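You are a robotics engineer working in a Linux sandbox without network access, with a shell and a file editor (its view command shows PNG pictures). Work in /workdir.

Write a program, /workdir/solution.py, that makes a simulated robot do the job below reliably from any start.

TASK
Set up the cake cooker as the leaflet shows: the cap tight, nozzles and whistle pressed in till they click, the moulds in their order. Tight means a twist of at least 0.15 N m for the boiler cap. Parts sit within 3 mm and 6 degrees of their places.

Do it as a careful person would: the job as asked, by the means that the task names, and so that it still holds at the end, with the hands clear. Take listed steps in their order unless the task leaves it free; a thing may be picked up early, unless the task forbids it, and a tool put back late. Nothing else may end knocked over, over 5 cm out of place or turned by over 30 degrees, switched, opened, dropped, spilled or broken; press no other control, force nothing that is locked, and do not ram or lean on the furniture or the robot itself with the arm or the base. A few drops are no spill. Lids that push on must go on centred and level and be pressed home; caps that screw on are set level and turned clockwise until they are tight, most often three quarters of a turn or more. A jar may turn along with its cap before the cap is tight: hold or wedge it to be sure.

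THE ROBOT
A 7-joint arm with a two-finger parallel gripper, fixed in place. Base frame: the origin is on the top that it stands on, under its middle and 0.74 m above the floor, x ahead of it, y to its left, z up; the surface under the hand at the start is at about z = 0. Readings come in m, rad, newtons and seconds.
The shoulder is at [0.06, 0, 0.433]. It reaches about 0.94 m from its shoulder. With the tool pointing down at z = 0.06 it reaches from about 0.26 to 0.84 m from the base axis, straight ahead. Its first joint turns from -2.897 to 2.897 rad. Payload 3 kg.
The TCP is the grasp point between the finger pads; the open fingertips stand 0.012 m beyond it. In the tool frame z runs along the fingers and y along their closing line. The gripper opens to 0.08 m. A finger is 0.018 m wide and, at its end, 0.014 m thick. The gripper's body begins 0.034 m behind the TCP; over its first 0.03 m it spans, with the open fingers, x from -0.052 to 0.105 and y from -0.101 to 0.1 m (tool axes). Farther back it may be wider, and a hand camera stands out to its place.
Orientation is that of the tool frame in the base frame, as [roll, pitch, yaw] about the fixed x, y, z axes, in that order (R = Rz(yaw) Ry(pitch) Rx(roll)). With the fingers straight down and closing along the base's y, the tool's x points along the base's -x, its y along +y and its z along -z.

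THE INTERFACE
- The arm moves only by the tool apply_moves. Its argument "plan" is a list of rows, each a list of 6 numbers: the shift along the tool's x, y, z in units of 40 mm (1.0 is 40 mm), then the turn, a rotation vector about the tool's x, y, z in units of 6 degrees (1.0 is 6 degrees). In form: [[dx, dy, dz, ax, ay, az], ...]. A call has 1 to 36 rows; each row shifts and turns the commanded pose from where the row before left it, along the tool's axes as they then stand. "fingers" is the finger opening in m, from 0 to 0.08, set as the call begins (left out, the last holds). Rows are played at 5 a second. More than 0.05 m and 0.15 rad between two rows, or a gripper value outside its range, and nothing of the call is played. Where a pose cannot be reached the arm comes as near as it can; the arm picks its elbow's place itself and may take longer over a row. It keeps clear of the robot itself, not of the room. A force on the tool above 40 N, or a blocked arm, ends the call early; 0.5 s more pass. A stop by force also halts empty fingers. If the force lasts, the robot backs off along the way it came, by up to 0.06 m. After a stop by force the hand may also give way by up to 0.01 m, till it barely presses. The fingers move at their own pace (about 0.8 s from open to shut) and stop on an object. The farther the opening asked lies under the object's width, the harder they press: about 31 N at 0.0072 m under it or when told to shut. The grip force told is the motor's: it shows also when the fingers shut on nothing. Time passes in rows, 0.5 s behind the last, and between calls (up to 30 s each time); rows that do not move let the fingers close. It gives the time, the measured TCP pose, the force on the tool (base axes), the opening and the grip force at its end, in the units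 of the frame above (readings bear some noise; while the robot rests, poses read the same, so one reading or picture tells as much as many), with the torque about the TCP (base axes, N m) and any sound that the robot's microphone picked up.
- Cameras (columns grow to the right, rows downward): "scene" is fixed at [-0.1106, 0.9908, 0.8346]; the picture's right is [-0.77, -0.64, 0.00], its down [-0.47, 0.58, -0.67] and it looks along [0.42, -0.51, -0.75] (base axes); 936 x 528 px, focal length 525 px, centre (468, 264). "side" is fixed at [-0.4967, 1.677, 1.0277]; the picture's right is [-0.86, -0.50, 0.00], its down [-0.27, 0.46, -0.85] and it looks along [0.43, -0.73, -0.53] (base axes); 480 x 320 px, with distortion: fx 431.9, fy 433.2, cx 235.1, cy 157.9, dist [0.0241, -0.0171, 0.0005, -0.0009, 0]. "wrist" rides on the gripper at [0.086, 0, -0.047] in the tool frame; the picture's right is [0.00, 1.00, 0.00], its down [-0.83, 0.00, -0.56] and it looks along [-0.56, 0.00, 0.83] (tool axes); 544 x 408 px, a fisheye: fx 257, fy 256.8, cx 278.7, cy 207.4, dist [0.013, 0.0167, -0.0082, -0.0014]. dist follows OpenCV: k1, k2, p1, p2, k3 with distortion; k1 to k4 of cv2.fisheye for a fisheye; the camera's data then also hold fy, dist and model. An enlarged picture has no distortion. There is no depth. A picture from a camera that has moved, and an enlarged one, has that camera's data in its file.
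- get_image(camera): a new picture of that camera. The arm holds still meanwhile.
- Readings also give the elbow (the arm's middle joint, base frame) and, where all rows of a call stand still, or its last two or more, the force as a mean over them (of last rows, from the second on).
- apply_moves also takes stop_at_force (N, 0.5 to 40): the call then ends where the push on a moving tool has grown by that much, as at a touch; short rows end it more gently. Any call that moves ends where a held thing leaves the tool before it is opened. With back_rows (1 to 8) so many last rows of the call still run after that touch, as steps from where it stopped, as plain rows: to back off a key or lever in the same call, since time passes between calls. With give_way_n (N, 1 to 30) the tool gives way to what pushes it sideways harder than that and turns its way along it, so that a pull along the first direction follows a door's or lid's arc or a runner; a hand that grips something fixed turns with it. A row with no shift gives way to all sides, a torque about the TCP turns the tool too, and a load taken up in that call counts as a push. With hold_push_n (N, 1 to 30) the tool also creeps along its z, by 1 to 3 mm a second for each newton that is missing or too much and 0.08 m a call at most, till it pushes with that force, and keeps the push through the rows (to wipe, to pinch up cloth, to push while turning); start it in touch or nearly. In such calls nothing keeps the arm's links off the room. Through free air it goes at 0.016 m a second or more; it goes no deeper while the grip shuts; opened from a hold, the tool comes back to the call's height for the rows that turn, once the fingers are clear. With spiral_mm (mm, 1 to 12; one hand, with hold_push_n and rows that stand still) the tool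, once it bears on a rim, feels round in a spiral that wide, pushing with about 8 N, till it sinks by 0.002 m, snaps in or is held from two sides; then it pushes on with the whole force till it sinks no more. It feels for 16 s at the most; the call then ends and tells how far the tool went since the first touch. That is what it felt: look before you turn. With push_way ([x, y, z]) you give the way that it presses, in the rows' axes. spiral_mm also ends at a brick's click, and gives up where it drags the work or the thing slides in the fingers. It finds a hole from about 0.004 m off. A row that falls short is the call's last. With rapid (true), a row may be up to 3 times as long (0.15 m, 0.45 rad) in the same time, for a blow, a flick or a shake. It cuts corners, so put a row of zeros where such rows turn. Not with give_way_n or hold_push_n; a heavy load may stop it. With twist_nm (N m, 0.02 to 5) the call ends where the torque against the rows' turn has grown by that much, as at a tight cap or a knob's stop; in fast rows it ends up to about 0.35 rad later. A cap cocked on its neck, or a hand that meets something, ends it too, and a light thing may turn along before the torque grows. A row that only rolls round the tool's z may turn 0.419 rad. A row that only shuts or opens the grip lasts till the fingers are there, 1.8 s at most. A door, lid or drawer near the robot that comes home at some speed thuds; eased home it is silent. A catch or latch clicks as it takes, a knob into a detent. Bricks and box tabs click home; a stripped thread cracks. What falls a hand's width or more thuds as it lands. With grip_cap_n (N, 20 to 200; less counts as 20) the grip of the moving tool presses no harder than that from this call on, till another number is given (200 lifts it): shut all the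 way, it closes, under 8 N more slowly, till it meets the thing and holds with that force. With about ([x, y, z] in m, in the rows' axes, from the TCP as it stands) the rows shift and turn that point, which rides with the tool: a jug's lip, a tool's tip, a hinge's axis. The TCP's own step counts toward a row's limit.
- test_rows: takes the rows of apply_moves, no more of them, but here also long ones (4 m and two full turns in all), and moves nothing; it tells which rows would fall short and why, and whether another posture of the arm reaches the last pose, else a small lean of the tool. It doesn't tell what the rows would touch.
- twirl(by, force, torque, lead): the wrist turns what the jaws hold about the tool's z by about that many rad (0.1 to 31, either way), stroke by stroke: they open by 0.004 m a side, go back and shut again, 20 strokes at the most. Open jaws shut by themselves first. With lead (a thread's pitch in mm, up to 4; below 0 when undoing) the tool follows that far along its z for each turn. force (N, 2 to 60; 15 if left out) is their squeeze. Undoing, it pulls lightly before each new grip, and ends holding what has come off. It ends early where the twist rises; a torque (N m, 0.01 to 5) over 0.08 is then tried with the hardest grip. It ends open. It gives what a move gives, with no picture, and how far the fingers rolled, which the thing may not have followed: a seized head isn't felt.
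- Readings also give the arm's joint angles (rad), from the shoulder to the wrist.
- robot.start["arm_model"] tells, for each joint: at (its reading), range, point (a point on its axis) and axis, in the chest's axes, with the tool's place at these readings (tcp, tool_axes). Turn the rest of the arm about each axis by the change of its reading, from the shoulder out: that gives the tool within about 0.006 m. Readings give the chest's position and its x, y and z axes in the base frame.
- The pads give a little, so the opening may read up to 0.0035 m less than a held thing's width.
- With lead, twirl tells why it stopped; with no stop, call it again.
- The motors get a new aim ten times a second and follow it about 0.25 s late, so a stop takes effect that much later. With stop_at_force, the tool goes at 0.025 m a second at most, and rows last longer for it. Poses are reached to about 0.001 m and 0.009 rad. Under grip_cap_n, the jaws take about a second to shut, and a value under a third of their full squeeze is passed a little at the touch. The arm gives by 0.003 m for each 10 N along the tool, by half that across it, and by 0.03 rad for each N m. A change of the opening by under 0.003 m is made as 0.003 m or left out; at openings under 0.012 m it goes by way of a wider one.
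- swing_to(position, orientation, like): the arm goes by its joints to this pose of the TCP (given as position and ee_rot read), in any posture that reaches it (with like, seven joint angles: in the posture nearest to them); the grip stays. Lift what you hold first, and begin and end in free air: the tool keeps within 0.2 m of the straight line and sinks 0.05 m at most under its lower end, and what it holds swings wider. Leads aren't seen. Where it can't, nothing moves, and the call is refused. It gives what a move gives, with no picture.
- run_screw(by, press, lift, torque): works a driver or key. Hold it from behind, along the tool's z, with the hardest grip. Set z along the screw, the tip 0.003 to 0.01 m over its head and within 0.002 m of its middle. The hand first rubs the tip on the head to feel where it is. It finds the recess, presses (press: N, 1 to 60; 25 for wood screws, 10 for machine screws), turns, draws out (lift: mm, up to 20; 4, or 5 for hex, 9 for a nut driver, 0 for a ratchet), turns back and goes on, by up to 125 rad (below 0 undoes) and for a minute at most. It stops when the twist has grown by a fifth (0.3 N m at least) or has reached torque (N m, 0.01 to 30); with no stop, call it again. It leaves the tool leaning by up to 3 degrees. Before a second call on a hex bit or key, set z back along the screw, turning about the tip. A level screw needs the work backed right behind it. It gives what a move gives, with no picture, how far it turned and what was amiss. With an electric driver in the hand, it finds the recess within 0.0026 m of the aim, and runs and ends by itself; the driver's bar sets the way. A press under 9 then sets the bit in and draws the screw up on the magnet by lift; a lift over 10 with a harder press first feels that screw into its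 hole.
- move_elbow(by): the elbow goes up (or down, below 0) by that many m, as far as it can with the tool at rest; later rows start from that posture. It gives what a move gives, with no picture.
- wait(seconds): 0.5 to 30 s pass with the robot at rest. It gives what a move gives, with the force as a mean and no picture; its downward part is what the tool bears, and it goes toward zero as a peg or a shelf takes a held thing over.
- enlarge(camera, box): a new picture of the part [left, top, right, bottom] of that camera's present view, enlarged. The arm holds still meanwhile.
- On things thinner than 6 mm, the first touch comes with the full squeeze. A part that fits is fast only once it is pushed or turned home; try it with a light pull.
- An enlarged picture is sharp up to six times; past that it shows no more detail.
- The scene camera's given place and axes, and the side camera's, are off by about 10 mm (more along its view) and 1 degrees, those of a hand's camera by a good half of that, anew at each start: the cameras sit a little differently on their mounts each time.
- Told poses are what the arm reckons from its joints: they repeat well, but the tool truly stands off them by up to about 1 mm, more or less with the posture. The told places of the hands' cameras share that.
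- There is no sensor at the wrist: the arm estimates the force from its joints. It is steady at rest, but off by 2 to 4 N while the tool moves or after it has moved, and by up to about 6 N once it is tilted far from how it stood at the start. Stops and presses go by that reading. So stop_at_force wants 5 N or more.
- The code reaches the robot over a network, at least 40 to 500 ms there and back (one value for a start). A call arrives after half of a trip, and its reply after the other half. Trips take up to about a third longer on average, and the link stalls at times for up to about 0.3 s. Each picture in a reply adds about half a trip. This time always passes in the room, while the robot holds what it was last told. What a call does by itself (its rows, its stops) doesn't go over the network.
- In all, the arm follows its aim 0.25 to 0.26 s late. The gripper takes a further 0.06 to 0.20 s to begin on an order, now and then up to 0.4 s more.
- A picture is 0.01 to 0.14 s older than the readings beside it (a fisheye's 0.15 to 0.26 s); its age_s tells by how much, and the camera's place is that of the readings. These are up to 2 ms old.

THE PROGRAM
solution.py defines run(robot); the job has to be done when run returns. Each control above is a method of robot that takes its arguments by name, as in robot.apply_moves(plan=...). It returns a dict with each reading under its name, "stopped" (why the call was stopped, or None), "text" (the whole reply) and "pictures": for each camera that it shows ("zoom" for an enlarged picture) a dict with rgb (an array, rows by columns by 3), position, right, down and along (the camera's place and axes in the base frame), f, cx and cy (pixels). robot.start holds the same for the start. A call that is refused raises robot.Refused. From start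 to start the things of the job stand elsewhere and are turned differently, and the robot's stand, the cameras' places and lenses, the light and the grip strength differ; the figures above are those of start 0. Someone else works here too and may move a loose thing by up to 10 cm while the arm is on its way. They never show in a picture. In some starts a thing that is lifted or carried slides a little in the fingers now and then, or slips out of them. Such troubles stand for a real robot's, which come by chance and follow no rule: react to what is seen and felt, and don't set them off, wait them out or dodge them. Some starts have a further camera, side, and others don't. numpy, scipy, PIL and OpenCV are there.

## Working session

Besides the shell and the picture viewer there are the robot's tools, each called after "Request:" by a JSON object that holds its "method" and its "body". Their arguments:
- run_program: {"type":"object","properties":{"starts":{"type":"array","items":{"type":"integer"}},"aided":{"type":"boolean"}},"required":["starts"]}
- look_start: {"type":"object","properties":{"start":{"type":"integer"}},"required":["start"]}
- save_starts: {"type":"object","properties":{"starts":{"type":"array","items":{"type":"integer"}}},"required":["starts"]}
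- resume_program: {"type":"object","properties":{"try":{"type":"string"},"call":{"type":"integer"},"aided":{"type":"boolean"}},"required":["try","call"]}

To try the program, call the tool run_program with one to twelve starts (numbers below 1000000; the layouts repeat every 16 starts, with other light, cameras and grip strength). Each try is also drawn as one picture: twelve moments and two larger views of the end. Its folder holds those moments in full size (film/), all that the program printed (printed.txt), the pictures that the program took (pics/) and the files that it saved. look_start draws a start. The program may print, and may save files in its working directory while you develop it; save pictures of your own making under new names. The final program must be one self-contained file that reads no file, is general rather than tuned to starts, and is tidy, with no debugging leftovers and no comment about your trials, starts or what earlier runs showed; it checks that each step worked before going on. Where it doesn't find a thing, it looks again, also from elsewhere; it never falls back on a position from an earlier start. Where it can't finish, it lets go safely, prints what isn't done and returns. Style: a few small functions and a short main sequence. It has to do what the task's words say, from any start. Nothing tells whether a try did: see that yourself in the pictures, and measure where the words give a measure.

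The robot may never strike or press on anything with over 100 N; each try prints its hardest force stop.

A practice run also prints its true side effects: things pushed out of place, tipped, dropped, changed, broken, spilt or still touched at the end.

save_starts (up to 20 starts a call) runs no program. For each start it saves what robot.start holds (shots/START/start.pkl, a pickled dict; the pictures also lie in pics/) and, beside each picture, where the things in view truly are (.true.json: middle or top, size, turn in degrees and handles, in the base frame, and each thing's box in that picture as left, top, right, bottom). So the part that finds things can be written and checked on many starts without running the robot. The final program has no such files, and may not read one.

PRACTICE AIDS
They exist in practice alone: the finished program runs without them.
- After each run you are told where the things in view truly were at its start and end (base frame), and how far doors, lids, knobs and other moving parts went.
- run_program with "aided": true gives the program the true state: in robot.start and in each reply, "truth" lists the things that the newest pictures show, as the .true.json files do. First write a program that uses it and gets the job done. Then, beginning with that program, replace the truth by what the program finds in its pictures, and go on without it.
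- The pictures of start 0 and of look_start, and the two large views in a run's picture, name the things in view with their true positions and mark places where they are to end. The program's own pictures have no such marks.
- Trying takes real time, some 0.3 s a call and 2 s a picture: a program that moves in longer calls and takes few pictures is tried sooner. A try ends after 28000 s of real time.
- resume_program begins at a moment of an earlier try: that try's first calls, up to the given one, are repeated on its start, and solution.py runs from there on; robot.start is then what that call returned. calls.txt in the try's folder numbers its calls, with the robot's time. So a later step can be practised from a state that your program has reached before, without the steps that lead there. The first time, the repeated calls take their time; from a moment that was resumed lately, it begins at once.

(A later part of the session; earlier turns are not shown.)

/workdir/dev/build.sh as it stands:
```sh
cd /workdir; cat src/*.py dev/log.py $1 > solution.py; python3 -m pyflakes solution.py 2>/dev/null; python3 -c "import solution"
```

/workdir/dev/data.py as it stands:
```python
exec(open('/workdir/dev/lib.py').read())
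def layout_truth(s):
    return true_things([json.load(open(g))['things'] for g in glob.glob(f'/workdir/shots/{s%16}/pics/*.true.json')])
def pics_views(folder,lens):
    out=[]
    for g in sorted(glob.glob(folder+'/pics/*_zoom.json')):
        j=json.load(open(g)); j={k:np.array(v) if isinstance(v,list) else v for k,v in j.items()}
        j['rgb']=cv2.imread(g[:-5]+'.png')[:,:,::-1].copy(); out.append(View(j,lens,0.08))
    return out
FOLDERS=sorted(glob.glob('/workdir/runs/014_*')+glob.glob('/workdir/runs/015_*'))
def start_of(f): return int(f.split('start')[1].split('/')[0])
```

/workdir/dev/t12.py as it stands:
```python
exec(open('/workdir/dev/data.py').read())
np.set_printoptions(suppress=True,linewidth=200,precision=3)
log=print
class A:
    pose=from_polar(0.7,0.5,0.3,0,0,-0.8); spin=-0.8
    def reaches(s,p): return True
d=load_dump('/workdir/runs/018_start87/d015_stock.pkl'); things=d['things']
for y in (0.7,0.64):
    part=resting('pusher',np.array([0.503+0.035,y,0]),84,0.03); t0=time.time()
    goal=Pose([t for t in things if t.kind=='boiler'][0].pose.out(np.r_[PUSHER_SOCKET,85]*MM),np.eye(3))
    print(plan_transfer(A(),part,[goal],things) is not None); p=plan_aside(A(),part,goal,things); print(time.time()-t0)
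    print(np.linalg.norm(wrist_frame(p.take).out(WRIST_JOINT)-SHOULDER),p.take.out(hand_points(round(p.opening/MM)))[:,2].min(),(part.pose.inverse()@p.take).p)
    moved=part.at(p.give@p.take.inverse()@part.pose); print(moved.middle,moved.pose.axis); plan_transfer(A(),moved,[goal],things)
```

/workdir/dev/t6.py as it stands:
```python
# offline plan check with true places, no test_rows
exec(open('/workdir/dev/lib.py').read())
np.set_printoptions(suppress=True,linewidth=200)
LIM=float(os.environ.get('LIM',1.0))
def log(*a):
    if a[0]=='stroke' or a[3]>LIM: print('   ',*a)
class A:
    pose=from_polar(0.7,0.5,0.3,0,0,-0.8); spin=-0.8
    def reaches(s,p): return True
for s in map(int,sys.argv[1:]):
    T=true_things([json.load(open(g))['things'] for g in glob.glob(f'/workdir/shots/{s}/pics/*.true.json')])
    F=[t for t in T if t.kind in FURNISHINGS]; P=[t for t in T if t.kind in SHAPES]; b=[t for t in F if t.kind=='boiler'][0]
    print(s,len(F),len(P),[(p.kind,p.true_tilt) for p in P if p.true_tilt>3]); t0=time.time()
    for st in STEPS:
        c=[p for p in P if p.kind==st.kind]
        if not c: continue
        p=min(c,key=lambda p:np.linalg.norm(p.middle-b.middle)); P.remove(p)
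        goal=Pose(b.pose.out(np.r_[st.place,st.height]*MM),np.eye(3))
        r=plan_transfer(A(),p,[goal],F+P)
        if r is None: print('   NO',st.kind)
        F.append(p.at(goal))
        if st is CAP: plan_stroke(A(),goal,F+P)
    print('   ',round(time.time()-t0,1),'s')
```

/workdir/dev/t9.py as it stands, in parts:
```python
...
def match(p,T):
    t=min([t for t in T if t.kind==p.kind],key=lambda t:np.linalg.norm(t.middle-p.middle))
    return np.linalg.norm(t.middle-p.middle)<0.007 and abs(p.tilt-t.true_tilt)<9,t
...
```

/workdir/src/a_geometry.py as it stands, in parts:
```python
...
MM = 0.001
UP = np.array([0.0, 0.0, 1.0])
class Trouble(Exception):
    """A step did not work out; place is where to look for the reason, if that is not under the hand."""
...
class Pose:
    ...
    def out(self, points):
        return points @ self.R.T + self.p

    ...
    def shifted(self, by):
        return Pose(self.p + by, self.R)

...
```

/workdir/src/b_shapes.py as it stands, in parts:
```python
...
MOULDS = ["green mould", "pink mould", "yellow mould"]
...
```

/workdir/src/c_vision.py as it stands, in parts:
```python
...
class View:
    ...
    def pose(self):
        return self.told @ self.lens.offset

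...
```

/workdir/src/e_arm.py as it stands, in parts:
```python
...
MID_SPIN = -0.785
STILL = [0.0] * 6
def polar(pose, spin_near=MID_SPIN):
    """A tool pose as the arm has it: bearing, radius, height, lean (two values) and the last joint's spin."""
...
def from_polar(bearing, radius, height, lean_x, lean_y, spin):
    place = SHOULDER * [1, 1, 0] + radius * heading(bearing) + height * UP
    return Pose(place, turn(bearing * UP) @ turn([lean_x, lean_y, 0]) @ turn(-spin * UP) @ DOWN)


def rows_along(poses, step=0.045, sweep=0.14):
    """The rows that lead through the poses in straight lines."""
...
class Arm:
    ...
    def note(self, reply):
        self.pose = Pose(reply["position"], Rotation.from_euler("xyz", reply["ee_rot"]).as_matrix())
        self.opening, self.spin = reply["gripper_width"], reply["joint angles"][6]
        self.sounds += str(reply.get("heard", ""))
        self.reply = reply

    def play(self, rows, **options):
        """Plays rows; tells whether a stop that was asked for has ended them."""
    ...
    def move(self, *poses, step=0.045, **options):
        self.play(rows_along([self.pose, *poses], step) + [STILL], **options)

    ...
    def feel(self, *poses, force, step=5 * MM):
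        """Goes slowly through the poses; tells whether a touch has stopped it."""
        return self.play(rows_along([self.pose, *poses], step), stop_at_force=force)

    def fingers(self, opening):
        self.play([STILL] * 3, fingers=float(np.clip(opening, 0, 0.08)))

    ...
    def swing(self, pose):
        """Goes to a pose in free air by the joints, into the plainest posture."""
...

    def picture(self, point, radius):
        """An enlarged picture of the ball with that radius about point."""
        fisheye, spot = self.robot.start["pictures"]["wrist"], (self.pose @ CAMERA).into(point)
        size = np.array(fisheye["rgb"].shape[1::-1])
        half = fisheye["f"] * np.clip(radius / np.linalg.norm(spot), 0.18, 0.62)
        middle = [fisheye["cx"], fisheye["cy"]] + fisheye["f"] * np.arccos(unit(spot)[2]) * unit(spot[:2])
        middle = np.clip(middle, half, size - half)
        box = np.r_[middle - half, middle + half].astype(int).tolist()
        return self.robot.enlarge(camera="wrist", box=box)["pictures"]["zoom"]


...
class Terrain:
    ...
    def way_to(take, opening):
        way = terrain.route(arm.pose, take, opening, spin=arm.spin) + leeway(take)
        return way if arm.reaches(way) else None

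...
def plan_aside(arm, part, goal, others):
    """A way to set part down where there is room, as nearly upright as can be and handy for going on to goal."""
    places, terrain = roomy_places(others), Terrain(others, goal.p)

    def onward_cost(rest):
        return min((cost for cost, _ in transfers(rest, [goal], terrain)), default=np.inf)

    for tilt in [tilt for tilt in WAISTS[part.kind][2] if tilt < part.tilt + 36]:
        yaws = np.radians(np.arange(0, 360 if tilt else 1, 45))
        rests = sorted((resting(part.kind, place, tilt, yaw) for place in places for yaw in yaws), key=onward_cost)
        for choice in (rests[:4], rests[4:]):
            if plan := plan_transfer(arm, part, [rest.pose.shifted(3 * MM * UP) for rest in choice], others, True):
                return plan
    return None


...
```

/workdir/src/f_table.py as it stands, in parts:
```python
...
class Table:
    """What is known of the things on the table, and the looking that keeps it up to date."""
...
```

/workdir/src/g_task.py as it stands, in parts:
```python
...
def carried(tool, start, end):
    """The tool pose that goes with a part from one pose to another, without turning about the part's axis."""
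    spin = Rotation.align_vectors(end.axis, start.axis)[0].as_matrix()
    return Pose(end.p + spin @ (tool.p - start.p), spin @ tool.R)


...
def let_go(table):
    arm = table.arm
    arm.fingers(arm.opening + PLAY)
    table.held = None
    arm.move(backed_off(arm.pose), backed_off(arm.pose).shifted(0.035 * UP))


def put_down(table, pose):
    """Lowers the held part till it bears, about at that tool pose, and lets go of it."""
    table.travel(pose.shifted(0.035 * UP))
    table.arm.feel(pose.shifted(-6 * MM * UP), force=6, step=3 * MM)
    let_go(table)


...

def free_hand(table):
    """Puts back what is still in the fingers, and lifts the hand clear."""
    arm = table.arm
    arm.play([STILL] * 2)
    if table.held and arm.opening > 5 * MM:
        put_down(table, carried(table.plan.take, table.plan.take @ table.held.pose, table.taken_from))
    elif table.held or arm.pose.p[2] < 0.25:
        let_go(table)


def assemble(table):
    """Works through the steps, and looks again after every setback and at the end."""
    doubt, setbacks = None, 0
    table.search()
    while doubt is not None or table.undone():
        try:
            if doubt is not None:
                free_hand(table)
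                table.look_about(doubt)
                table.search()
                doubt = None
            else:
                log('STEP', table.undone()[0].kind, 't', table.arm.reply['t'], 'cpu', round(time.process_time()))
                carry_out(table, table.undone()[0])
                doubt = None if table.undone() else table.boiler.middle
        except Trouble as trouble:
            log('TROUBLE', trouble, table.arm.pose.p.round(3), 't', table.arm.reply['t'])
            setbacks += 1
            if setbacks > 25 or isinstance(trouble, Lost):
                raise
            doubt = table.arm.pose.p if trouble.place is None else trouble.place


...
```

```bash
cd /workdir && (OMP_NUM_THREADS=1 LIM=1.3 python3 dev/t6.py 0 1 2 3 4 5 6 7 > /tmp/a.txt & OMP_NUM_THREADS=1 LIM=1.3 python3 dev/t6.py 8 9 10 11 12 13 14 15 > /tmp/b.txt; wait); cat /tmp/a.txt /tmp/b.txt | cut -c1-150 | grep -v "^[0-9]* [0-9] \| s$" | head -90;  OMP_NUM_THREADS=1 python3 dev/t12.py
```

```text
    stroke 0.05 [ 0.91  0.42  0.1  -0.13  0.12 -0.83] [0.91 0.42 0.1  0.12 0.13 0.74]
    plan whistle False 2.45 [ 1.17  0.85  0.1  -0.03 -0.52 -3.08] [ 1.09  0.56  0.17 -0.41  0.33 -0.89] 0.028
    plan nozzle False 2.18 [ 1.44  0.82  0.04 -0.08 -0.52 -2.98] [ 1.08  0.38  0.12 -0.51 -0.1  -1.77] 0.038
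    plan lid False 1.9 [0.81 0.28 0.04 0.52 0.06 1.45] [1.22 0.52 0.2  0.15 0.5  0.29] 0.025
    stroke 0.21 [ 0.74  0.36  0.1  -0.32  0.13 -1.17] [0.74 0.36 0.1  0.13 0.32 0.4 ]
    plan lid False 1.96 [0.48 0.21 0.04 0.43 0.31 0.95] [1.13 0.44 0.2  0.01 0.52 0.03] 0.025
    plan lid False 1.38 [ 0.1   0.19  0.04 -0.07  0.52 -0.13] [ 1.05  0.37  0.2  -0.03  0.52 -0.06] 0.025
    stroke 0.07 [ 0.81  0.39  0.1  -0.12  0.13 -0.76] [0.81 0.39 0.1  0.13 0.12 0.81]
    plan nozzle False 1.73 [ 1.42  0.81  0.03 -0.16 -0.5  -2.83] [0.98 0.35 0.12 0.36 0.38 0.75] 0.038
    plan lid False 2.03 [0.67 0.24 0.04 0.51 0.14 1.31] [ 1.14  0.49  0.2  -0.07  0.52 -0.14] 0.025
    plan lid False 1.41 [-0.05  0.19  0.04 -0.06  0.52 -0.11] [ 0.98  0.35  0.2  -0.07  0.52 -0.12] 0.025
    stroke 0.21 [ 0.74  0.34  0.1  -0.16  0.31 -0.49] [0.74 0.34 0.1  0.31 0.16 1.08]
    plan lid False 2.26 [0.48 0.21 0.04 0.63 0.3  1.12] [1.14 0.42 0.2  0.02 0.7  0.03] 0.025
    plan lid False 1.38 [ 0.1   0.19  0.04 -0.07  0.52 -0.13] [ 1.05  0.36  0.2  -0.12  0.51 -0.23] 0.025
    stroke 0.21 [ 0.69  0.34  0.1  -0.3   0.17 -1.05] [0.69 0.34 0.1  0.17 0.3  0.52]
    plan lid False 2.87 [0.48 0.21 0.04 0.67 0.19 1.3 ] [ 1.11  0.42  0.2  -0.    0.7  -0.  ] 0.025
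    plan lid False 1.38 [ 0.1   0.19  0.04 -0.07  0.52 -0.13] [ 1.01  0.35  0.2  -0.05  0.52 -0.1 ] 0.025
    stroke 0.21 [ 0.71  0.35  0.1  -0.3   0.18 -1.03] [0.71 0.35 0.1  0.18 0.3  0.54]
    plan lid False 2.56 [0.48 0.21 0.04 0.63 0.3  1.12] [1.13 0.42 0.2  0.02 0.7  0.03] 0.025
    plan lid False 1.4 [0.1  0.19 0.04 0.02 0.52 0.04] [1.03 0.36 0.2  0.22 0.47 0.44] 0.025
    stroke 0.21 [ 0.6   0.3   0.1  -0.25  0.24 -0.8 ] [0.6  0.3  0.1  0.24 0.25 0.77]
    plan lid False 2.68 [0.26 0.2  0.04 0.61 0.34 1.07] [1.05 0.38 0.2  0.08 0.69 0.12] 0.025
    plan lid False 1.35 [-0.16  0.19  0.04 -0.02  0.52 -0.04] [ 0.95  0.32  0.2  -0.08  0.52 -0.15] 0.025
    stroke 0.21 [ 0.74  0.34  0.1  -0.16  0.31 -0.49] [0.74 0.34 0.1  0.31 0.16 1.08]
    plan pusher False 2.19 [ 1.01  0.83  0.05 -0.13 -0.51 -2.89] [ 0.89  0.41  0.17 -0.5   0.16 -1.27] 0.036
    plan lid False 2.26 [0.48 0.21 0.04 0.63 0.3  1.12] [1.14 0.42 0.2  0.02 0.7  0.03] 0.025
    plan lid False 1.38 [ 0.1   0.19  0.04 -0.07  0.52 -0.13] [ 1.05  0.36  0.2  -0.12  0.51 -0.23] 0.025
    plan cap False 1.41 [ 1.14  0.51  0.03 -0.5  -0.16 -1.89] [0.96 0.25 0.11 0.11 0.51 0.2 ] 0.047
    stroke 3.16 [ 0.96  0.25  0.1  -0.57  0.4  -0.96] [0.96 0.25 0.1  0.4  0.57 0.61]
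    plan lid False 1.35 [-0.16  0.19  0.04 -0.02  0.52 -0.04] [ 0.96  0.36  0.2  -0.08  0.52 -0.15] 0.025
    stroke 0.04 [ 0.94  0.49  0.1  -0.16  0.07 -1.16] [0.94 0.49 0.1  0.07 0.16 0.41]
    plan lid False 1.38 [ 0.1   0.19  0.04 -0.07  0.52 -0.13] [ 0.94  0.38  0.2  -0.09  0.52 -0.17] 0.025
    stroke 0.21 [ 0.41  0.33  0.1  -0.29  0.19 -0.99] [0.41 0.33 0.1  0.19 0.29 0.59]
    plan lid False 2.24 [0.   0.19 0.04 0.51 0.48 0.81] [ 0.9   0.36  0.2  -0.02  0.7  -0.03] 0.025
    plan cap False 5.3 [0.62 0.45 0.02 0.23 0.26 0.73] [0.74 0.34 0.11 0.26 0.23 0.85] 0.047
    stroke 0.21 [ 0.74  0.34  0.1  -0.16  0.31 -0.49] [0.74 0.34 0.1  0.31 0.16 1.08]
    plan lid False 2.26 [0.48 0.21 0.04 0.63 0.3  1.12] [1.14 0.42 0.2  0.02 0.7  0.03] 0.025
    plan lid False 1.38 [ 0.1   0.19  0.04 -0.07  0.52 -0.13] [ 1.05  0.36  0.2  -0.12  0.51 -0.23] 0.025
    stroke 0.12 [-0.3   0.38  0.1  -0.13  0.12 -0.83] [-0.3   0.38  0.1   0.12  0.13  0.74]
    plan nozzle False 2.03 [ 0.42  0.38  0.04  0.07  0.34 -2.95] [-0.01  0.23  0.12 -0.08  0.34 -3.39] 0.038
    stroke 0.21 [ 0.74  0.34  0.1  -0.16  0.31 -0.49] [0.74 0.34 0.1  0.31 0.16 1.08]
    plan lid False 2.26 [0.48 0.21 0.04 0.63 0.3  1.12] [1.14 0.42 0.2  0.02 0.7  0.03] 0.025
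    plan lid False 1.38 [ 0.1   0.19  0.04 -0.07  0.52 -0.13] [ 1.05  0.36  0.2  -0.12  0.51 -0.23] 0.025
    stroke 0.21 [ 0.42  0.36  0.1  -0.32  0.14 -1.15] [0.42 0.36 0.1  0.14 0.32 0.42]
    plan lid False 2.22 [0.   0.19 0.04 0.51 0.48 0.81] [0.92 0.34 0.2  0.65 0.25 1.21] 0.025
    stroke 0.19 [ 0.72  0.37  0.1  -0.13  0.11 -0.85] [0.72 0.37 0.1  0.11 0.13 0.72]
    plan lid False 2.26 [0.48 0.21 0.04 0.63 0.3  1.12] [1.11 0.44 0.2  0.   0.7  0.01] 0.025
    plan lid False 1.38 [ 0.1   0.19  0.04 -0.07  0.52 -0.13] [ 1.02  0.37  0.2  -0.05  0.52 -0.09] 0.025
False
plan pusher True 8.32 [ 1.    0.8   0.02 -0.41 -0.28 -2.17] [ 1.25  0.69  0.03 -0.44  0.22 -1.11] 0.08
6.477922677993774
0.7048962267244249 0.003061427838553102 [-0.009 -0.029  0.032]
[0.305 0.665 0.022] [ 0.703 -0.703  0.105]
plan pusher False 3.62 [ 1.17  0.69  0.03  0.39 -0.16 -1.19] [0.89 0.4  0.16 0.88 0.56 1.01] 0.036
False
plan pusher True 3.04 [ 0.97  0.77  0.02 -0.19 -0.14 -2.2 ] [ 1.25  0.65  0.03 -0.22 -0.07 -1.89] 0.021
7.852572917938232
0.6959945084149632 0.0021506330295219915 [-0.007  0.     0.035]
[0.274 0.62  0.022] [ 0.995 -0.     0.105]
plan pusher False 3.65 [ 1.18  0.67  0.03  0.39  0.16 -1.96] [0.89 0.4  0.16 0.88 0.56 1.01] 0.036
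```

```bash
cd /workdir && python3 - <<'EOF'
p='src/e_arm.py'; s=open(p).read()
s=s.replace('''        self.opening, self.spin = reply["gripper_width"], reply["joint angles"][6]
''','''        self.opening, (self.roll, _, self.spin) = reply["gripper_width"], reply["joint angles"][4:]
''')
s=s.replace('''    def picture(self, point, radius):''','''    def untwist(self):
        """If the wrist has flipped over, rises as far as it can and swings back into the plainest posture."""
        if abs(self.roll) > 1.7:
            with contextlib.suppress(Trouble):
                self.move(self.pose.shifted(0.2 * UP))
            self.swing(from_polar(polar(self.pose)[0], 0.5, 0.4, 0, 0, MID_SPIN))

    def picture(self, point, radius):''')
s=s.replace("rest.pose.shifted(3 * MM * UP) for rest in choice","rest.pose.shifted(1.5 * MM * UP) for rest in choice")
open(p,'w').write(s)
p='src/g_task.py'; s=open(p).read()
a=s.index('def free_hand'); b=s.index('def assemble')
s=s[:a]+'''def free_hand(table):
    """Puts back what is still in the fingers, and lifts the hand clear."""
    arm = table.arm
    arm.play([STILL] * 2)
    if table.held and arm.opening > 5 * MM:
        arm.untwist()
        put_down(table, carried(table.plan.take, table.plan.take @ table.held.pose, table.taken_from))
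    elif table.held or arm.pose.p[2] < 0.25:
        with contextlib.suppress(Trouble):
            let_go(table)
    arm.untwist()


'''+s[b:]
s=s.replace('''    table.arm.feel(pose.shifted(-6 * MM * UP), force=6, step=3 * MM)
    let_go(table)
''','''    if table.arm.feel(pose.shifted(-6 * MM * UP), force=6, step=3 * MM):
        table.arm.move(table.arm.pose.shifted(MM * UP))
    let_go(table)
''')
open(p,'w').write(s)
EOF
cat > probes/drop.py <<'EOF'


# dev probe: lets go of some parts on the way, once each
_rng = None
_todo = None
def _travel(self, pose, old=Table.travel):
    global _rng, _todo
    if _rng is None:
        seed = int(abs(self.arm.robot.start['pictures']['scene']['position'][0]) * 1e6)
        _rng = np.random.default_rng(seed)
        _todo = {'lid', str(_rng.choice(MOULDS)), str(_rng.choice(['cap', 'whistle'])), str(_rng.choice(['cap', 'pusher'] + MOULDS))}
        log('todo', _todo)
    if self.held and self.held.kind in _todo and not self.plan.aside:
        _todo.remove(self.held.kind)
        way = self.way_to(pose)
        k = int(_rng.integers(1, len(way) - 1))
        self.arm.move(*way[:k], step=0.03)
        rows = rows_along([self.arm.pose, way[k]], 0.03)
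        self.arm.play(rows, fingers=0.08)
        self.arm.fingers(0)
        raise Trouble('DROPPED ' + self.held.kind)
    return old(self, pose)
Table.travel = _travel
EOF
OMP_NUM_THREADS=1 python3 dev/t12.py; sh dev/build.sh probes/drop.py
```

```text
False
plan pusher True 8.33 [ 1.    0.8   0.02 -0.41 -0.28 -2.17] [ 1.25  0.69  0.03 -0.44  0.22 -1.11] 0.08
7.826817989349365
0.7048962267244249 0.003061427838553102 [-0.009 -0.029  0.032]
[0.305 0.665 0.02 ] [ 0.703 -0.703  0.105]
plan pusher False 4.62 [ 1.17  0.69  0.03  0.39 -0.16 -1.19] [0.88 0.41 0.16 0.88 0.57 1.  ] 0.036
False
plan pusher True 3.04 [ 0.97  0.77  0.02 -0.19 -0.14 -2.2 ] [ 1.25  0.65  0.03 -0.22 -0.07 -1.89] 0.021
9.446572303771973
0.6959945084149632 0.0021506330295219915 [-0.007  0.     0.035]
[0.274 0.62  0.02 ] [ 0.995 -0.     0.105]
plan pusher False 4.65 [ 1.19  0.67  0.03  0.39  0.16 -1.96] [0.88 0.41 0.16 0.88 0.57 1.  ] 0.036
```

Request:
{"method": "run_program", "body": {"starts": [110,111,113,124,120,115], "aided": true}}

```text
start 110: the program ran to its end; ended at 1665 s after 1027 calls; force stops 0; side effects: none; picture: runs/020_start110/film.png
truly, at the start (base frame, m): cake boiler middle [0.32, 0.209, 0.05], turned -73.0 degrees; green bamboo mould middle [0.38, -0.08, 0.038], turned -90.0 degrees; mould lid middle [0.25, 0.0, 0.023], turned -90.0 degrees; pink bamboo mould middle [0.38, -0.16, 0.038], turned -90.0 degrees; mould lid middle [0.25, -0.08, 0.023], turned -90.0 degrees; yellow bamboo mould middle [0.366, 0.001, 0.038], turned 40.0 degrees; mould lid middle [0.25, -0.16, 0.023], turned -90.0 degrees; cake pusher middle [0.45, 0.451, 0.051], turned 161.0 degrees; steam nozzle middle [0.152, 0.607, 0.015], turned 119.0 degrees; steam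 nozzle middle [0.194, 0.486, 0.024], turned 87.0 degrees; steam nozzle middle [0.21, 0.389, 0.024], turned -14.0 degrees; boiler cap middle [0.35, 0.428, 0.018], turned -74.0 degrees; bamboo whistle middle [0.395, 0.58, 0.059], turned -90.0 degrees; nozzle board middle [0.31, 0.5, 0.013], turned -90.0 degrees
truly, at the end (base frame, m): cake boiler middle [0.32, 0.209, 0.05], turned -73.0 degrees; green bamboo mould middle [0.38, -0.08, 0.038], turned -90.0 degrees; mould lid middle [0.25, 0.0, 0.023], turned -90.0 degrees; pink bamboo mould middle [0.38, -0.16, 0.038], turned -90.0 degrees; mould lid middle [0.25, -0.08, 0.023], turned -90.0 degrees; yellow bamboo mould middle [0.366, 0.001, 0.038], turned 40.0 degrees; mould lid middle [0.25, -0.16, 0.023], turned -90.0 degrees; cake pusher middle [0.45, 0.451, 0.051], turned 161.0 degrees; steam nozzle middle [0.152, 0.607, 0.015], turned 119.0 degrees; steam nozzle middle [0.194, 0.487, 0.024], turned 87.0 degrees; steam nozzle middle [0.21, 0.389, 0.024], turned -14.0 degrees; boiler cap middle [0.385, 0.145, 0.096], turned -102.0 degrees; bamboo whistle middle [0.309, 0.399, 0.018], turned -45.0 degrees; nozzle board middle [0.31, 0.5, 0.013], turned -90.0 degrees; cake cooker leaflet middle [0.581, 0.228, 0.133], turned -90.0 degrees
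TROUBLE DROPPED whistle [0.391 0.508 0.148] t 266.2
TROUBLE the whistle isn't where it was [0.323 0.474 0.09 ] t 302.5
TROUBLE the whistle had to be set aside first [0.328 0.418 0.084] t 382.7
TROUBLE the whistle had to be set aside first [0.326 0.419 0.086] t 436.9
TROUBLE the whistle had to be set aside first [0.326 0.418 0.084] t 488.0
TROUBLE the whistle had to be set aside first [0.327 0.418 0.085] t 538.0
TROUBLE the whistle had to be set aside first [0.327 0.418 0.084] t 594.7
TROUBLE the whistle had to be set aside first [0.326 0.418 0.085] t 653.3
TROUBLE the whistle had to be set aside first [0.326 0.418 0.084] t 709.1
TROUBLE the whistle had to be set aside first [0.327 0.418 0.085] t 762.7
TROUBLE the whistle had to be set aside first [0.327 0.418 0.085] t 819.1
TROUBLE the whistle had to be set aside first [0.326 0.418 0.085] t 868.5
TROUBLE the whistle had to be set aside first [0.328 0.418 0.085] t 929.0
TROUBLE the whistle had to be set aside first [0.327 0.418 0.085] t 979.6
TROUBLE the whistle had to be set aside first [0.326 0.418 0.085] t 1039.0
TROUBLE the whistle had to be set aside first [0.326 0.417 0.085] t 1095.5
TROUBLE the whistle had to be set aside first [0.326 0.417 0.084] t 1150.7
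TROUBLE the whistle had to be set aside first [0.326 0.418 0.085] t 1209.9
TROUBLE the whistle had to be set aside first [0.327 0.418 0.086] t 1267.2
TROUBLE the whistle had to be set aside first [0.326 0.417 0.085] t 1324.0
TROUBLE the whistle had to be set aside first [0.327 0.417 0.085] t 1374.0
TROUBLE the whistle had to be set aside first [0.327 0.418 0.083] t 1425.6
TROUBLE the whistle had to be set aside first [0.326 0.418 0.085] t 1481.6
TROUBLE the whistle had to be set aside first [0.327 0.418 0.085] t 1539.9
TROUBLE the whistle had to be set aside first [0.326 0.418 0.085] t 1603.0
TROUBLE the whistle had to be set aside first [0.327 0.418 0.084] t 1661.8
Gave up: the whistle had to be set aside first. Not done: whistle, pusher, nozzle, nozzle, nozzle, green mould, pink mould, yellow mould, lid, lid, lid

start 111: the program ran to its end; ended at 1581 s after 809 calls; force stops 0; side effects: none; picture: runs/020_start111/film.png
truly, at the start (base frame, m): cake boiler middle [0.288, 0.319, 0.05], turned -88.0 degrees; green bamboo mould middle [0.38, 0.02, 0.038], turned -90.0 degrees; mould lid middle [0.25, 0.1, 0.023], turned -90.0 degrees; pink bamboo mould middle [0.38, -0.06, 0.038], turned -90.0 degrees; mould lid middle [0.25, 0.02, 0.023], turned -90.0 degrees; yellow bamboo mould middle [0.417, 0.201, 0.034], turned -6.0 degrees; mould lid middle [0.25, -0.06, 0.023], turned -90.0 degrees; cake pusher middle [0.411, 0.575, 0.051], turned 163.0 degrees; steam nozzle middle [0.235, 0.646, 0.024], turned 116.0 degrees; steam nozzle middle [0.128, 0.676, 0.015], turned 99.0 degrees; steam nozzle middle [0.194, 0.555, 0.024], turned -132.0 degrees; boiler cap middle [0.397, 0.499, 0.018], turned -113.0 degrees; bamboo whistle middle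 [0.395, 0.68, 0.059], turned -90.0 degrees; cake cooker leaflet middle [0.572, 0.313, 0.133], turned -90.0 degrees; mould tray middle [0.31, 0.02, 0.007], turned -90.0 degrees
truly, at the end (base frame, m): cake boiler middle [0.287, 0.318, 0.05], turned -88.0 degrees; green bamboo mould middle [0.38, 0.02, 0.038], turned -90.0 degrees; mould lid middle [0.25, 0.1, 0.023], turned -90.0 degrees; pink bamboo mould middle [0.38, -0.06, 0.038], turned -90.0 degrees; mould lid middle [0.25, 0.02, 0.023], turned -90.0 degrees; yellow bamboo mould middle [0.417, 0.201, 0.034], turned -6.0 degrees; mould lid middle [0.25, -0.06, 0.023], turned -90.0 degrees; cake pusher middle [0.463, 0.566, 0.015], turned 69.0 degrees; steam nozzle middle [0.248, 0.643, 0.024], turned 116.0 degrees; steam nozzle middle [0.128, 0.676, 0.015], turned 99.0 degrees; steam nozzle middle [0.206, 0.552, 0.024], turned -133.0 degrees; boiler cap middle [0.334, 0.24, 0.096], turned -135.0 degrees; bamboo whistle middle [0.293, 0.556, 0.018], turned 90.0 degrees; nozzle board middle [0.323, 0.596, 0.013], turned -90.0 degrees; cake cooker leaflet middle [0.572, 0.313, 0.133], turned -90.0 degrees
TROUBLE DROPPED whistle [0.384 0.609 0.199] t 279.3
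TROUBLE no grip on the whistle fits [0.377 0.61  0.247] t 296.0
TROUBLE no grip on the whistle fits [0.379 0.61  0.247] t 343.9
TROUBLE no grip on the whistle fits [0.367 0.605 0.246] t 389.0
TROUBLE no grip on the whistle fits [0.379 0.61  0.247] t 435.7
TROUBLE no grip on the whistle fits [0.367 0.605 0.247] t 480.0
TROUBLE no grip on the whistle fits [0.378 0.61  0.247] t 527.0
TROUBLE no grip on the whistle fits [0.368 0.605 0.247] t 572.8
TROUBLE no grip on the whistle fits [0.379 0.609 0.246] t 615.8
TROUBLE no grip on the whistle fits [0.368 0.606 0.247] t 664.3
TROUBLE no grip on the whistle fits [0.379 0.609 0.247] t 714.2
TROUBLE no grip on the whistle fits [0.368 0.606 0.247] t 758.6
TROUBLE the part isn't in the fingers as it should be [0.402 0.605 0.024] t 840.4
TROUBLE the whistle had to be set aside first [0.317 0.556 0.082] t 911.8
TROUBLE the whistle had to be set aside first [0.302 0.556 0.085] t 959.6
TROUBLE the whistle isn't where it was [0.302 0.556 0.09 ] t 997.2
TROUBLE the whistle had to be set aside first [0.304 0.556 0.086] t 1062.9
TROUBLE the whistle had to be set aside first [0.303 0.554 0.084] t 1119.8
TROUBLE the whistle had to be set aside first [0.302 0.556 0.084] t 1174.9
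TROUBLE the whistle had to be set aside first [0.302 0.556 0.084] t 1229.9
TROUBLE the whistle had to be set aside first [0.303 0.556 0.084] t 1286.7
TROUBLE the whistle had to be set aside first [0.302 0.556 0.084] t 1343.8
TROUBLE the whistle had to be set aside first [0.303 0.556 0.085] t 1399.6
TROUBLE the whistle had to be set aside first [0.303 0.556 0.085] t 1460.7
TROUBLE the whistle had to be set aside first [0.302 0.556 0.084] t 1521.6
TROUBLE the whistle had to be set aside first [0.302 0.556 0.085] t 1577.8
Gave up: the whistle had to be set aside first. Not done: whistle, pusher, nozzle, nozzle, nozzle, green mould, pink mould, yellow mould, lid, lid, lid

start 113: the program ran to its end; ended at 1017 s after 662 calls; force stops 0; side effects: none; picture: runs/020_start113/film.png
truly, at the start (base frame, m): cake boiler middle [0.279, 0.323, 0.05], turned -89.0 degrees; green bamboo mould middle [0.38, 0.02, 0.038], turned -90.0 degrees; mould lid middle [0.25, 0.1, 0.023], turned -90.0 degrees; pink bamboo mould middle [0.38, -0.06, 0.038], turned -90.0 degrees; mould lid middle [0.25, 0.02, 0.023], turned -90.0 degrees; yellow bamboo mould middle [0.347, 0.125, 0.038], turned 171.0 degrees; mould lid middle [0.25, -0.06, 0.023], turned -90.0 degrees; cake pusher middle [0.296, 0.671, 0.051], turned 124.0 degrees; steam nozzle middle [0.194, 0.62, 0.024], turned -167.0 degrees; steam nozzle middle [0.134, 0.711, 0.015], turned 85.0 degrees; steam nozzle middle [0.178, 0.517, 0.024], turned -158.0 degrees; boiler cap middle [0.317, 0.5, 0.018], turned 37.0 degrees; bamboo whistle middle [0.395, 0.68, 0.059], turned -90.0 degrees; cake cooker leaflet middle [0.581, 0.314, 0.133], turned -89.0 degrees; nozzle board middle [0.31, 0.6, 0.013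], turned -90.0 degrees
truly, at the end (base frame, m): cake boiler middle [0.279, 0.323, 0.05], turned -89.0 degrees; green bamboo mould middle [0.247, 0.397, 0.136], turned -63.0 degrees; mould lid middle [0.246, 0.397, 0.177], turned 4.0 degrees; pink bamboo mould middle [0.247, 0.322, 0.136], turned -19.0 degrees; mould lid middle [0.247, 0.321, 0.177], turned -39.0 degrees; yellow bamboo mould middle [0.249, 0.247, 0.136], turned 150.0 degrees; mould lid middle [0.248, 0.247, 0.177], turned -15.0 degrees; cake pusher middle [0.325, 0.328, 0.127], turned 110.0 degrees; steam nozzle middle [0.247, 0.322, 0.102], turned -119.0 degrees; steam nozzle middle [0.249, 0.247, 0.102], turned -27.0 degrees; steam nozzle middle [0.246, 0.397, 0.102], turned -168.0 degrees; boiler cap middle [0.325, 0.244, 0.096], turned 38.0 degrees; bamboo whistle middle [0.324, 0.409, 0.135], turned -173.0 degrees; cake cooker leaflet middle [0.581, 0.314, 0.133], turned -89.0 degrees; nozzle board middle [0.31, 0.6, 0.013], turned -90.0 degrees; mould tray middle [0.31, 0.02, 0.007], turned -90.0 degrees
TROUBLE DROPPED whistle [0.323 0.409 0.225] t 302.4
TROUBLE DROPPED green mould [0.354 0.263 0.248] t 594.8
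TROUBLE the green mould had to be set aside first [0.315 0.56  0.091] t 687.5
TROUBLE DROPPED lid [0.284 0.207 0.232] t 852.8
The cake cooker is set up.

start 124: the program ran to its end; ended at 4459 s after 2139 calls; force stops 0; side effects: none; picture: runs/020_start124/film.png
truly, at the start (base frame, m): cake boiler middle [0.349, -0.058, 0.05], turned -66.0 degrees; green bamboo mould middle [0.212, -0.325, 0.038], turned -135.0 degrees; mould lid middle [0.177, -0.177, 0.023], turned -135.0 degrees; pink bamboo mould middle [0.156, -0.382, 0.038], turned -135.0 degrees; mould lid middle [0.12, -0.233, 0.023], turned -135.0 degrees; yellow bamboo mould middle [0.261, -0.22, 0.038], turned -146.0 degrees; mould lid middle [0.064, -0.29, 0.023], turned -135.0 degrees; cake pusher middle [0.638, 0.018, 0.051], turned -125.0 degrees; steam nozzle middle [0.491, 0.298, 0.015], turned 33.0 degrees; steam nozzle middle [0.553, 0.225, 0.024], turned 20.0 degrees; steam nozzle middle [0.411, 0.158, 0.024], turned 167.0 degrees; boiler cap middle [0.489, 0.095, 0.018], turned -94.0 degrees; bamboo whistle middle [0.689, 0.131, 0.059], turned -135.0 degrees; nozzle board middle [0.573, 0.134, 0.013], turned -135.0 degrees
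truly, at the end (base frame, m): cake boiler middle [0.349, -0.058, 0.05], turned -66.0 degrees; green bamboo mould middle [0.289, -0.004, 0.136], turned -55.0 degrees; mould lid middle [0.154, -0.119, 0.02], turned 66.0 degrees; pink bamboo mould middle [0.319, -0.071, 0.136], turned -85.0 degrees; mould lid middle [0.289, -0.003, 0.177], turned -64.0 degrees; yellow bamboo mould middle [0.351, -0.14, 0.136], turned -137.0 degrees; mould lid middle [0.319, -0.072, 0.177], turned -64.0 degrees; cake pusher middle [0.388, -0.035, 0.127], turned -118.0 degrees; steam nozzle middle [0.35, -0.14, 0.102], turned -4.0 degrees; steam nozzle middle [0.32, -0.072, 0.102], turned -104.0 degrees; steam nozzle middle [0.289, -0.003, 0.102], turned 167.0 degrees; boiler cap middle [0.422, -0.113, 0.096], turned -168.0 degrees; bamboo whistle middle [0.356, 0.038, 0.135], turned -144.0 degrees; mould tray middle [0.163, -0.276, 0.007], turned -135.0 degrees; cake cooker leaflet middle [0.551, -0.254, 0.133], turned -135.0 degrees
TROUBLE DROPPED cap [ 0.469 -0.018  0.136] t 109.4
TROUBLE the cap isn't where it was [0.476 0.023 0.088] t 141.1
TROUBLE DROPPED pusher [ 0.451 -0.028  0.198] t 435.7
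TROUBLE DROPPED pink mould [ 0.236 -0.316  0.15 ] t 717.1
TROUBLE DROPPED lid [ 0.273 -0.064  0.23 ] t 848.9
TROUBLE no grip on the lid fits [ 0.319 -0.072  0.257] t 1063.7
TROUBLE no grip on the lid fits [ 0.189 -0.336  0.242] t 1229.2
TROUBLE no grip on the lid fits [ 0.19  -0.336  0.242] t 1393.4
TROUBLE no grip on the lid fits [ 0.19  -0.337  0.243] t 1557.3
TROUBLE no grip on the lid fits [ 0.189 -0.336  0.241] t 1724.4
TROUBLE no grip on the lid fits [ 0.19  -0.337  0.242] t 1890.3
TROUBLE no grip on the lid fits [ 0.19  -0.336  0.241] t 2057.2
TROUBLE no grip on the lid fits [ 0.19  -0.336  0.242] t 2221.1
TROUBLE no grip on the lid fits [ 0.189 -0.337  0.242] t 2387.0
TROUBLE no grip on the lid fits [ 0.362 -0.331  0.236] t 2614.7
TROUBLE no grip on the lid fits [ 0.19  -0.336  0.242] t 2777.1
TROUBLE no grip on the lid fits [ 0.19  -0.336  0.241] t 2942.0
TROUBLE no grip on the lid fits [ 0.189 -0.336  0.242] t 3108.4
TROUBLE no grip on the lid fits [ 0.189 -0.336  0.242] t 3275.7
TROUBLE no grip on the lid fits [ 0.19  -0.336  0.242] t 3440.2
TROUBLE no grip on the lid fits [ 0.189 -0.336  0.242] t 3605.3
TROUBLE no grip on the lid fits [ 0.19  -0.336  0.242] t 3769.2
TROUBLE no grip on the lid fits [ 0.189 -0.336  0.242] t 3931.9
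TROUBLE no grip on the lid fits [ 0.189 -0.336  0.242] t 4096.9
TROUBLE no grip on the lid fits [ 0.19  -0.337  0.242] t 4261.7
TROUBLE no grip on the lid fits [ 0.19  -0.337  0.242] t 4424.6
Gave up: no grip on the lid fits. Not done: lid

start 120: the program ran to its end; ended at 1682 s after 662 calls; force stops 0; side effects: none; picture: runs/020_start120/film.png
truly, at the start (base frame, m): cake boiler middle [0.274, 0.265, 0.05], turned -169.0 degrees; green bamboo mould middle [0.38, -0.03, 0.038], turned -90.0 degrees; mould lid middle [0.25, 0.05, 0.023], turned -90.0 degrees; pink bamboo mould middle [0.38, -0.11, 0.038], turned -90.0 degrees; mould lid middle [0.25, -0.03, 0.023], turned -90.0 degrees; yellow bamboo mould middle [0.404, 0.063, 0.038], turned -147.0 degrees; mould lid middle [0.25, -0.11, 0.023], turned -90.0 degrees; cake pusher middle [0.311, 0.53, 0.051], turned -165.0 degrees; steam nozzle middle [0.122, 0.582, 0.015], turned -7.0 degrees; steam nozzle middle [0.197, 0.651, 0.024], turned 158.0 degrees; steam nozzle middle [0.124, 0.647, 0.015], turned -17.0 degrees; boiler cap middle [0.274, 0.467, 0.018], turned 158.0 degrees; bamboo whistle middle [0.381, 0.617, 0.059], turned -90.0 degrees; cake cooker leaflet middle [0.57, 0.26, 0.133], turned -90.0 degrees; nozzle board middle [0.296, 0.538, 0.013], turned -90.0 degrees
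truly, at the end (base frame, m): cake boiler middle [0.275, 0.265, 0.05], turned -169.0 degrees; green bamboo mould middle [0.405, 0.156, 0.02], turned 0.0 degrees; mould lid middle [0.25, 0.05, 0.023], turned -90.0 degrees; pink bamboo mould middle [0.38, -0.11, 0.038], turned -90.0 degrees; mould lid middle [0.25, -0.03, 0.023], turned -90.0 degrees; yellow bamboo mould middle [0.404, 0.063, 0.038], turned -147.0 degrees; mould lid middle [0.25, -0.11, 0.023], turned -90.0 degrees; cake pusher middle [0.288, 0.222, 0.127], turned -172.0 degrees; steam nozzle middle [0.342, 0.311, 0.102], turned -26.0 degrees; steam nozzle middle [0.269, 0.297, 0.102], turned 0.0 degrees; steam nozzle middle [0.195, 0.282, 0.102], turned -38.0 degrees; boiler cap middle [0.205, 0.207, 0.096], turned -6.0 degrees; bamboo whistle middle [0.367, 0.237, 0.135], turned -50.0 degrees; cake cooker leaflet middle [0.57, 0.26, 0.133], turned -90.0 degrees; mould tray middle [0.31, -0.03, 0.007], turned -90.0 degrees
TROUBLE DROPPED cap [0.206 0.208 0.158] t 105.6
TROUBLE DROPPED green mould [0.404 0.16  0.264] t 541.3
TROUBLE no grip on the green mould fits [0.41  0.162 0.237] t 561.5
TROUBLE no grip on the green mould fits [0.402 0.162 0.238] t 608.5
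TROUBLE no grip on the green mould fits [0.414 0.158 0.238] t 655.5
TROUBLE no grip on the green mould fits [0.402 0.162 0.237] t 702.5
TROUBLE no grip on the green mould fits [0.413 0.159 0.238] t 749.6
TROUBLE no grip on the green mould fits [0.402 0.161 0.237] t 796.5
TROUBLE no grip on the green mould fits [0.414 0.159 0.237] t 843.6
TROUBLE no grip on the green mould fits [0.402 0.162 0.238] t 890.8
TROUBLE no grip on the green mould fits [0.413 0.159 0.237] t 937.9
TROUBLE no grip on the green mould fits [0.402 0.162 0.238] t 984.9
TROUBLE no grip on the green mould fits [0.414 0.159 0.238] t 1032.0
TROUBLE no grip on the green mould fits [0.401 0.162 0.237] t 1079.0
TROUBLE no grip on the green mould fits [0.413 0.158 0.238] t 1126.2
TROUBLE no grip on the green mould fits [0.401 0.162 0.238] t 1174.3
TROUBLE no grip on the green mould fits [0.414 0.158 0.237] t 1221.4
TROUBLE no grip on the green mould fits [0.402 0.161 0.237] t 1268.5
TROUBLE no grip on the green mould fits [0.413 0.158 0.237] t 1316.6
TROUBLE no grip on the green mould fits [0.402 0.162 0.238] t 1363.8
TROUBLE no grip on the green mould fits [0.413 0.159 0.237] t 1410.8
TROUBLE no grip on the green mould fits [0.401 0.162 0.238] t 1457.9
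TROUBLE no grip on the green mould fits [0.414 0.158 0.238] t 1505.0
TROUBLE no grip on the green mould fits [0.401 0.161 0.238] t 1552.1
TROUBLE no grip on the green mould fits [0.414 0.158 0.238] t 1600.2
TROUBLE no grip on the green mould fits [0.403 0.161 0.238] t 1647.4
Gave up: no grip on the green mould fits. Not done: green mould, pink mould, yellow mould, lid, lid, lid

start 115: the program ran to its end; ended at 3424 s after 2445 calls; force stops 0; side effects: none; picture: runs/020_start115/film.png
truly, at the start (base frame, m): cake boiler middle [0.27, 0.31, 0.05], turned -90.0 degrees; green bamboo mould middle [0.38, 0.02, 0.038], turned -90.0 degrees; mould lid middle [0.25, 0.1, 0.023], turned -90.0 degrees; pink bamboo mould middle [0.38, -0.06, 0.038], turned -90.0 degrees; mould lid middle [0.25, 0.02, 0.023], turned -90.0 degrees; yellow bamboo mould middle [0.408, 0.31, 0.034], turned 114.0 degrees; mould lid middle [0.25, -0.06, 0.023], turned -90.0 degrees; cake pusher middle [0.392, 0.737, 0.051], turned 38.0 degrees; steam nozzle middle [0.21, 0.473, 0.024], turned -1.0 degrees; steam nozzle middle [0.127, 0.694, 0.015], turned 134.0 degrees; steam nozzle middle [0.192, 0.547, 0.024], turned 51.0 degrees; boiler cap middle [0.413, 0.389, 0.009], turned -58.0 degrees; bamboo whistle middle [0.395, 0.68, 0.059], turned -90.0 degrees
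truly, at the end (base frame, m): cake boiler middle [0.267, 0.308, 0.05], turned -92.0 degrees; green bamboo mould middle [0.38, 0.02, 0.038], turned -90.0 degrees; mould lid middle [0.25, 0.1, 0.023], turned -90.0 degrees; pink bamboo mould middle [0.38, -0.06, 0.038], turned -90.0 degrees; mould lid middle [0.25, 0.02, 0.023], turned -90.0 degrees; yellow bamboo mould middle [0.408, 0.31, 0.034], turned 114.0 degrees; mould lid middle [0.25, -0.06, 0.023], turned -90.0 degrees; cake pusher middle [0.392, 0.737, 0.051], turned 38.0 degrees; steam nozzle middle [0.21, 0.473, 0.024], turned -1.0 degrees; steam nozzle middle [0.127, 0.694, 0.015], turned 134.0 degrees; steam nozzle middle [0.192, 0.547, 0.024], turned 51.0 degrees; boiler cap middle [0.394, 0.216, 0.009], turned -137.0 degrees; bamboo whistle middle [0.395, 0.68, 0.059], turned -90.0 degrees; cake cooker leaflet middle [0.578, 0.336, 0.133], turned -91.0 degrees; mould tray middle [0.31, 0.02, 0.007], turned -90.0 degrees; nozzle board middle [0.31, 0.6, 0.013], turned -90.0 degrees
TROUBLE DROPPED cap [0.314 0.23  0.157] t 117.9
TROUBLE the cap doesn't go into its place [0.314 0.23  0.131] t 228.7
TROUBLE the cap doesn't go into its place [0.314 0.23  0.131] t 362.7
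TROUBLE the cap doesn't go into its place [0.314 0.23  0.132] t 484.1
TROUBLE the cap doesn't go into its place [0.314 0.23  0.131] t 613.1
TROUBLE the cap doesn't go into its place [0.314 0.23  0.131] t 747.0
TROUBLE the part isn't in the fingers as it should be [0.44  0.255 0.017] t 806.4
TROUBLE the cap doesn't go into its place [0.315 0.232 0.133] t 931.2
TROUBLE the cap doesn't go into its place [0.313 0.229 0.13 ] t 1068.7
TROUBLE the cap doesn't go into its place [0.308 0.226 0.133] t 1216.7
TROUBLE the cap doesn't go into its place [0.309 0.228 0.132] t 1350.4
TROUBLE the cap doesn't go into its place [0.308 0.228 0.132] t 1486.7
TROUBLE the cap doesn't go into its place [0.308 0.228 0.132] t 1624.5
TROUBLE the cap doesn't go into its place [0.308 0.227 0.132] t 1765.3
TROUBLE the cap doesn't go into its place [0.309 0.228 0.132] t 1902.0
TROUBLE the cap doesn't go into its place [0.308 0.228 0.131] t 2049.4
TROUBLE the cap doesn't go into its place [0.308 0.229 0.132] t 2188.6
TROUBLE the cap doesn't go into its place [0.309 0.227 0.132] t 2324.4
TROUBLE the cap doesn't go into its place [0.307 0.228 0.133] t 2457.2
TROUBLE the cap doesn't go into its place [0.309 0.226 0.132] t 2601.9
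TROUBLE the cap doesn't go into its place [0.307 0.227 0.132] t 2737.1
TROUBLE the cap doesn't go into its place [0.308 0.227 0.133] t 2874.1
TROUBLE the cap doesn't go into its place [0.309 0.226 0.134] t 3007.4
TROUBLE the cap doesn't go into its place [0.308 0.228 0.132] t 3143.5
TROUBLE the cap doesn't go into its place [0.309 0.227 0.132] t 3278.1
TROUBLE the cap doesn't go into its place [0.308 0.227 0.132] t 3409.7
Gave up: the cap doesn't go into its place. Not done: cap, whistle, pusher, nozzle, nozzle, nozzle, green mould, pink mould, yellow mould, lid, lid, lid
```

```bash
cd /workdir && python3 - <<'EOF'
import re,glob,numpy as np
for d in sorted(glob.glob('runs/01[789]_*')+glob.glob('runs/020_*')):
    L=open(d+'/log.txt').read().split('\n'); out=[]; n=0
    for i,l in enumerate(L):
        if l.startswith('   examine') and any(x.startswith('   boiler') for x in L[i+1:i+3]):
            m=re.match(r'\s+examine (.*) \[(.*)\] tilt (\S+) (\S+)',l); v=np.array(m[2].split(),float); n+=1
            if abs(v[2])>2.0 or abs(float(m[3])-float(m[4]))>4: out.append(f'{m[1]}{v.round(1)}{m[3]}>{m[4]}')
        if 'TROUBLE' in l and 'left the tool' in l: out.append('OUT')
    print(d[5:],n,'; '.join(out)[:330])
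EOF
```

```text
017_start66 10 OUT
017_start67 24 nozzle[-0.8 -0.3 -2. ]0.6>0.1
017_start69 24 
017_start71 4 
017_start75 26 lid[ 9.4 -4.5 -1.3]0.2>5.8
017_start76 24 
018_start80 25 
018_start82 24 nozzle[ 0.6 -0.3 -3.3]0.5>1.8
018_start86 24 lid[ 0.1 -0.1 -3.4]0.1>0.5
018_start87 4 
018_start88 24 
018_start89 4 
019_start100 24 
019_start103 24 
019_start105 25 cap[-0.1  0.1 -2.2]0.3>0.2; pusher[-0.2 -3.  -3.6]0.4>4.3; OUT; OUT; OUT
019_start106 24 
019_start109 24 
019_start97 12 
020_start110 2 
020_start111 2 
020_start113 24 nozzle[-0.5 -0.6 -3.8]0.1>0.9; lid[-0.3  0.4 -6.5]0.3>0.2
020_start115 216 
020_start120 12 
020_start124 22 
```

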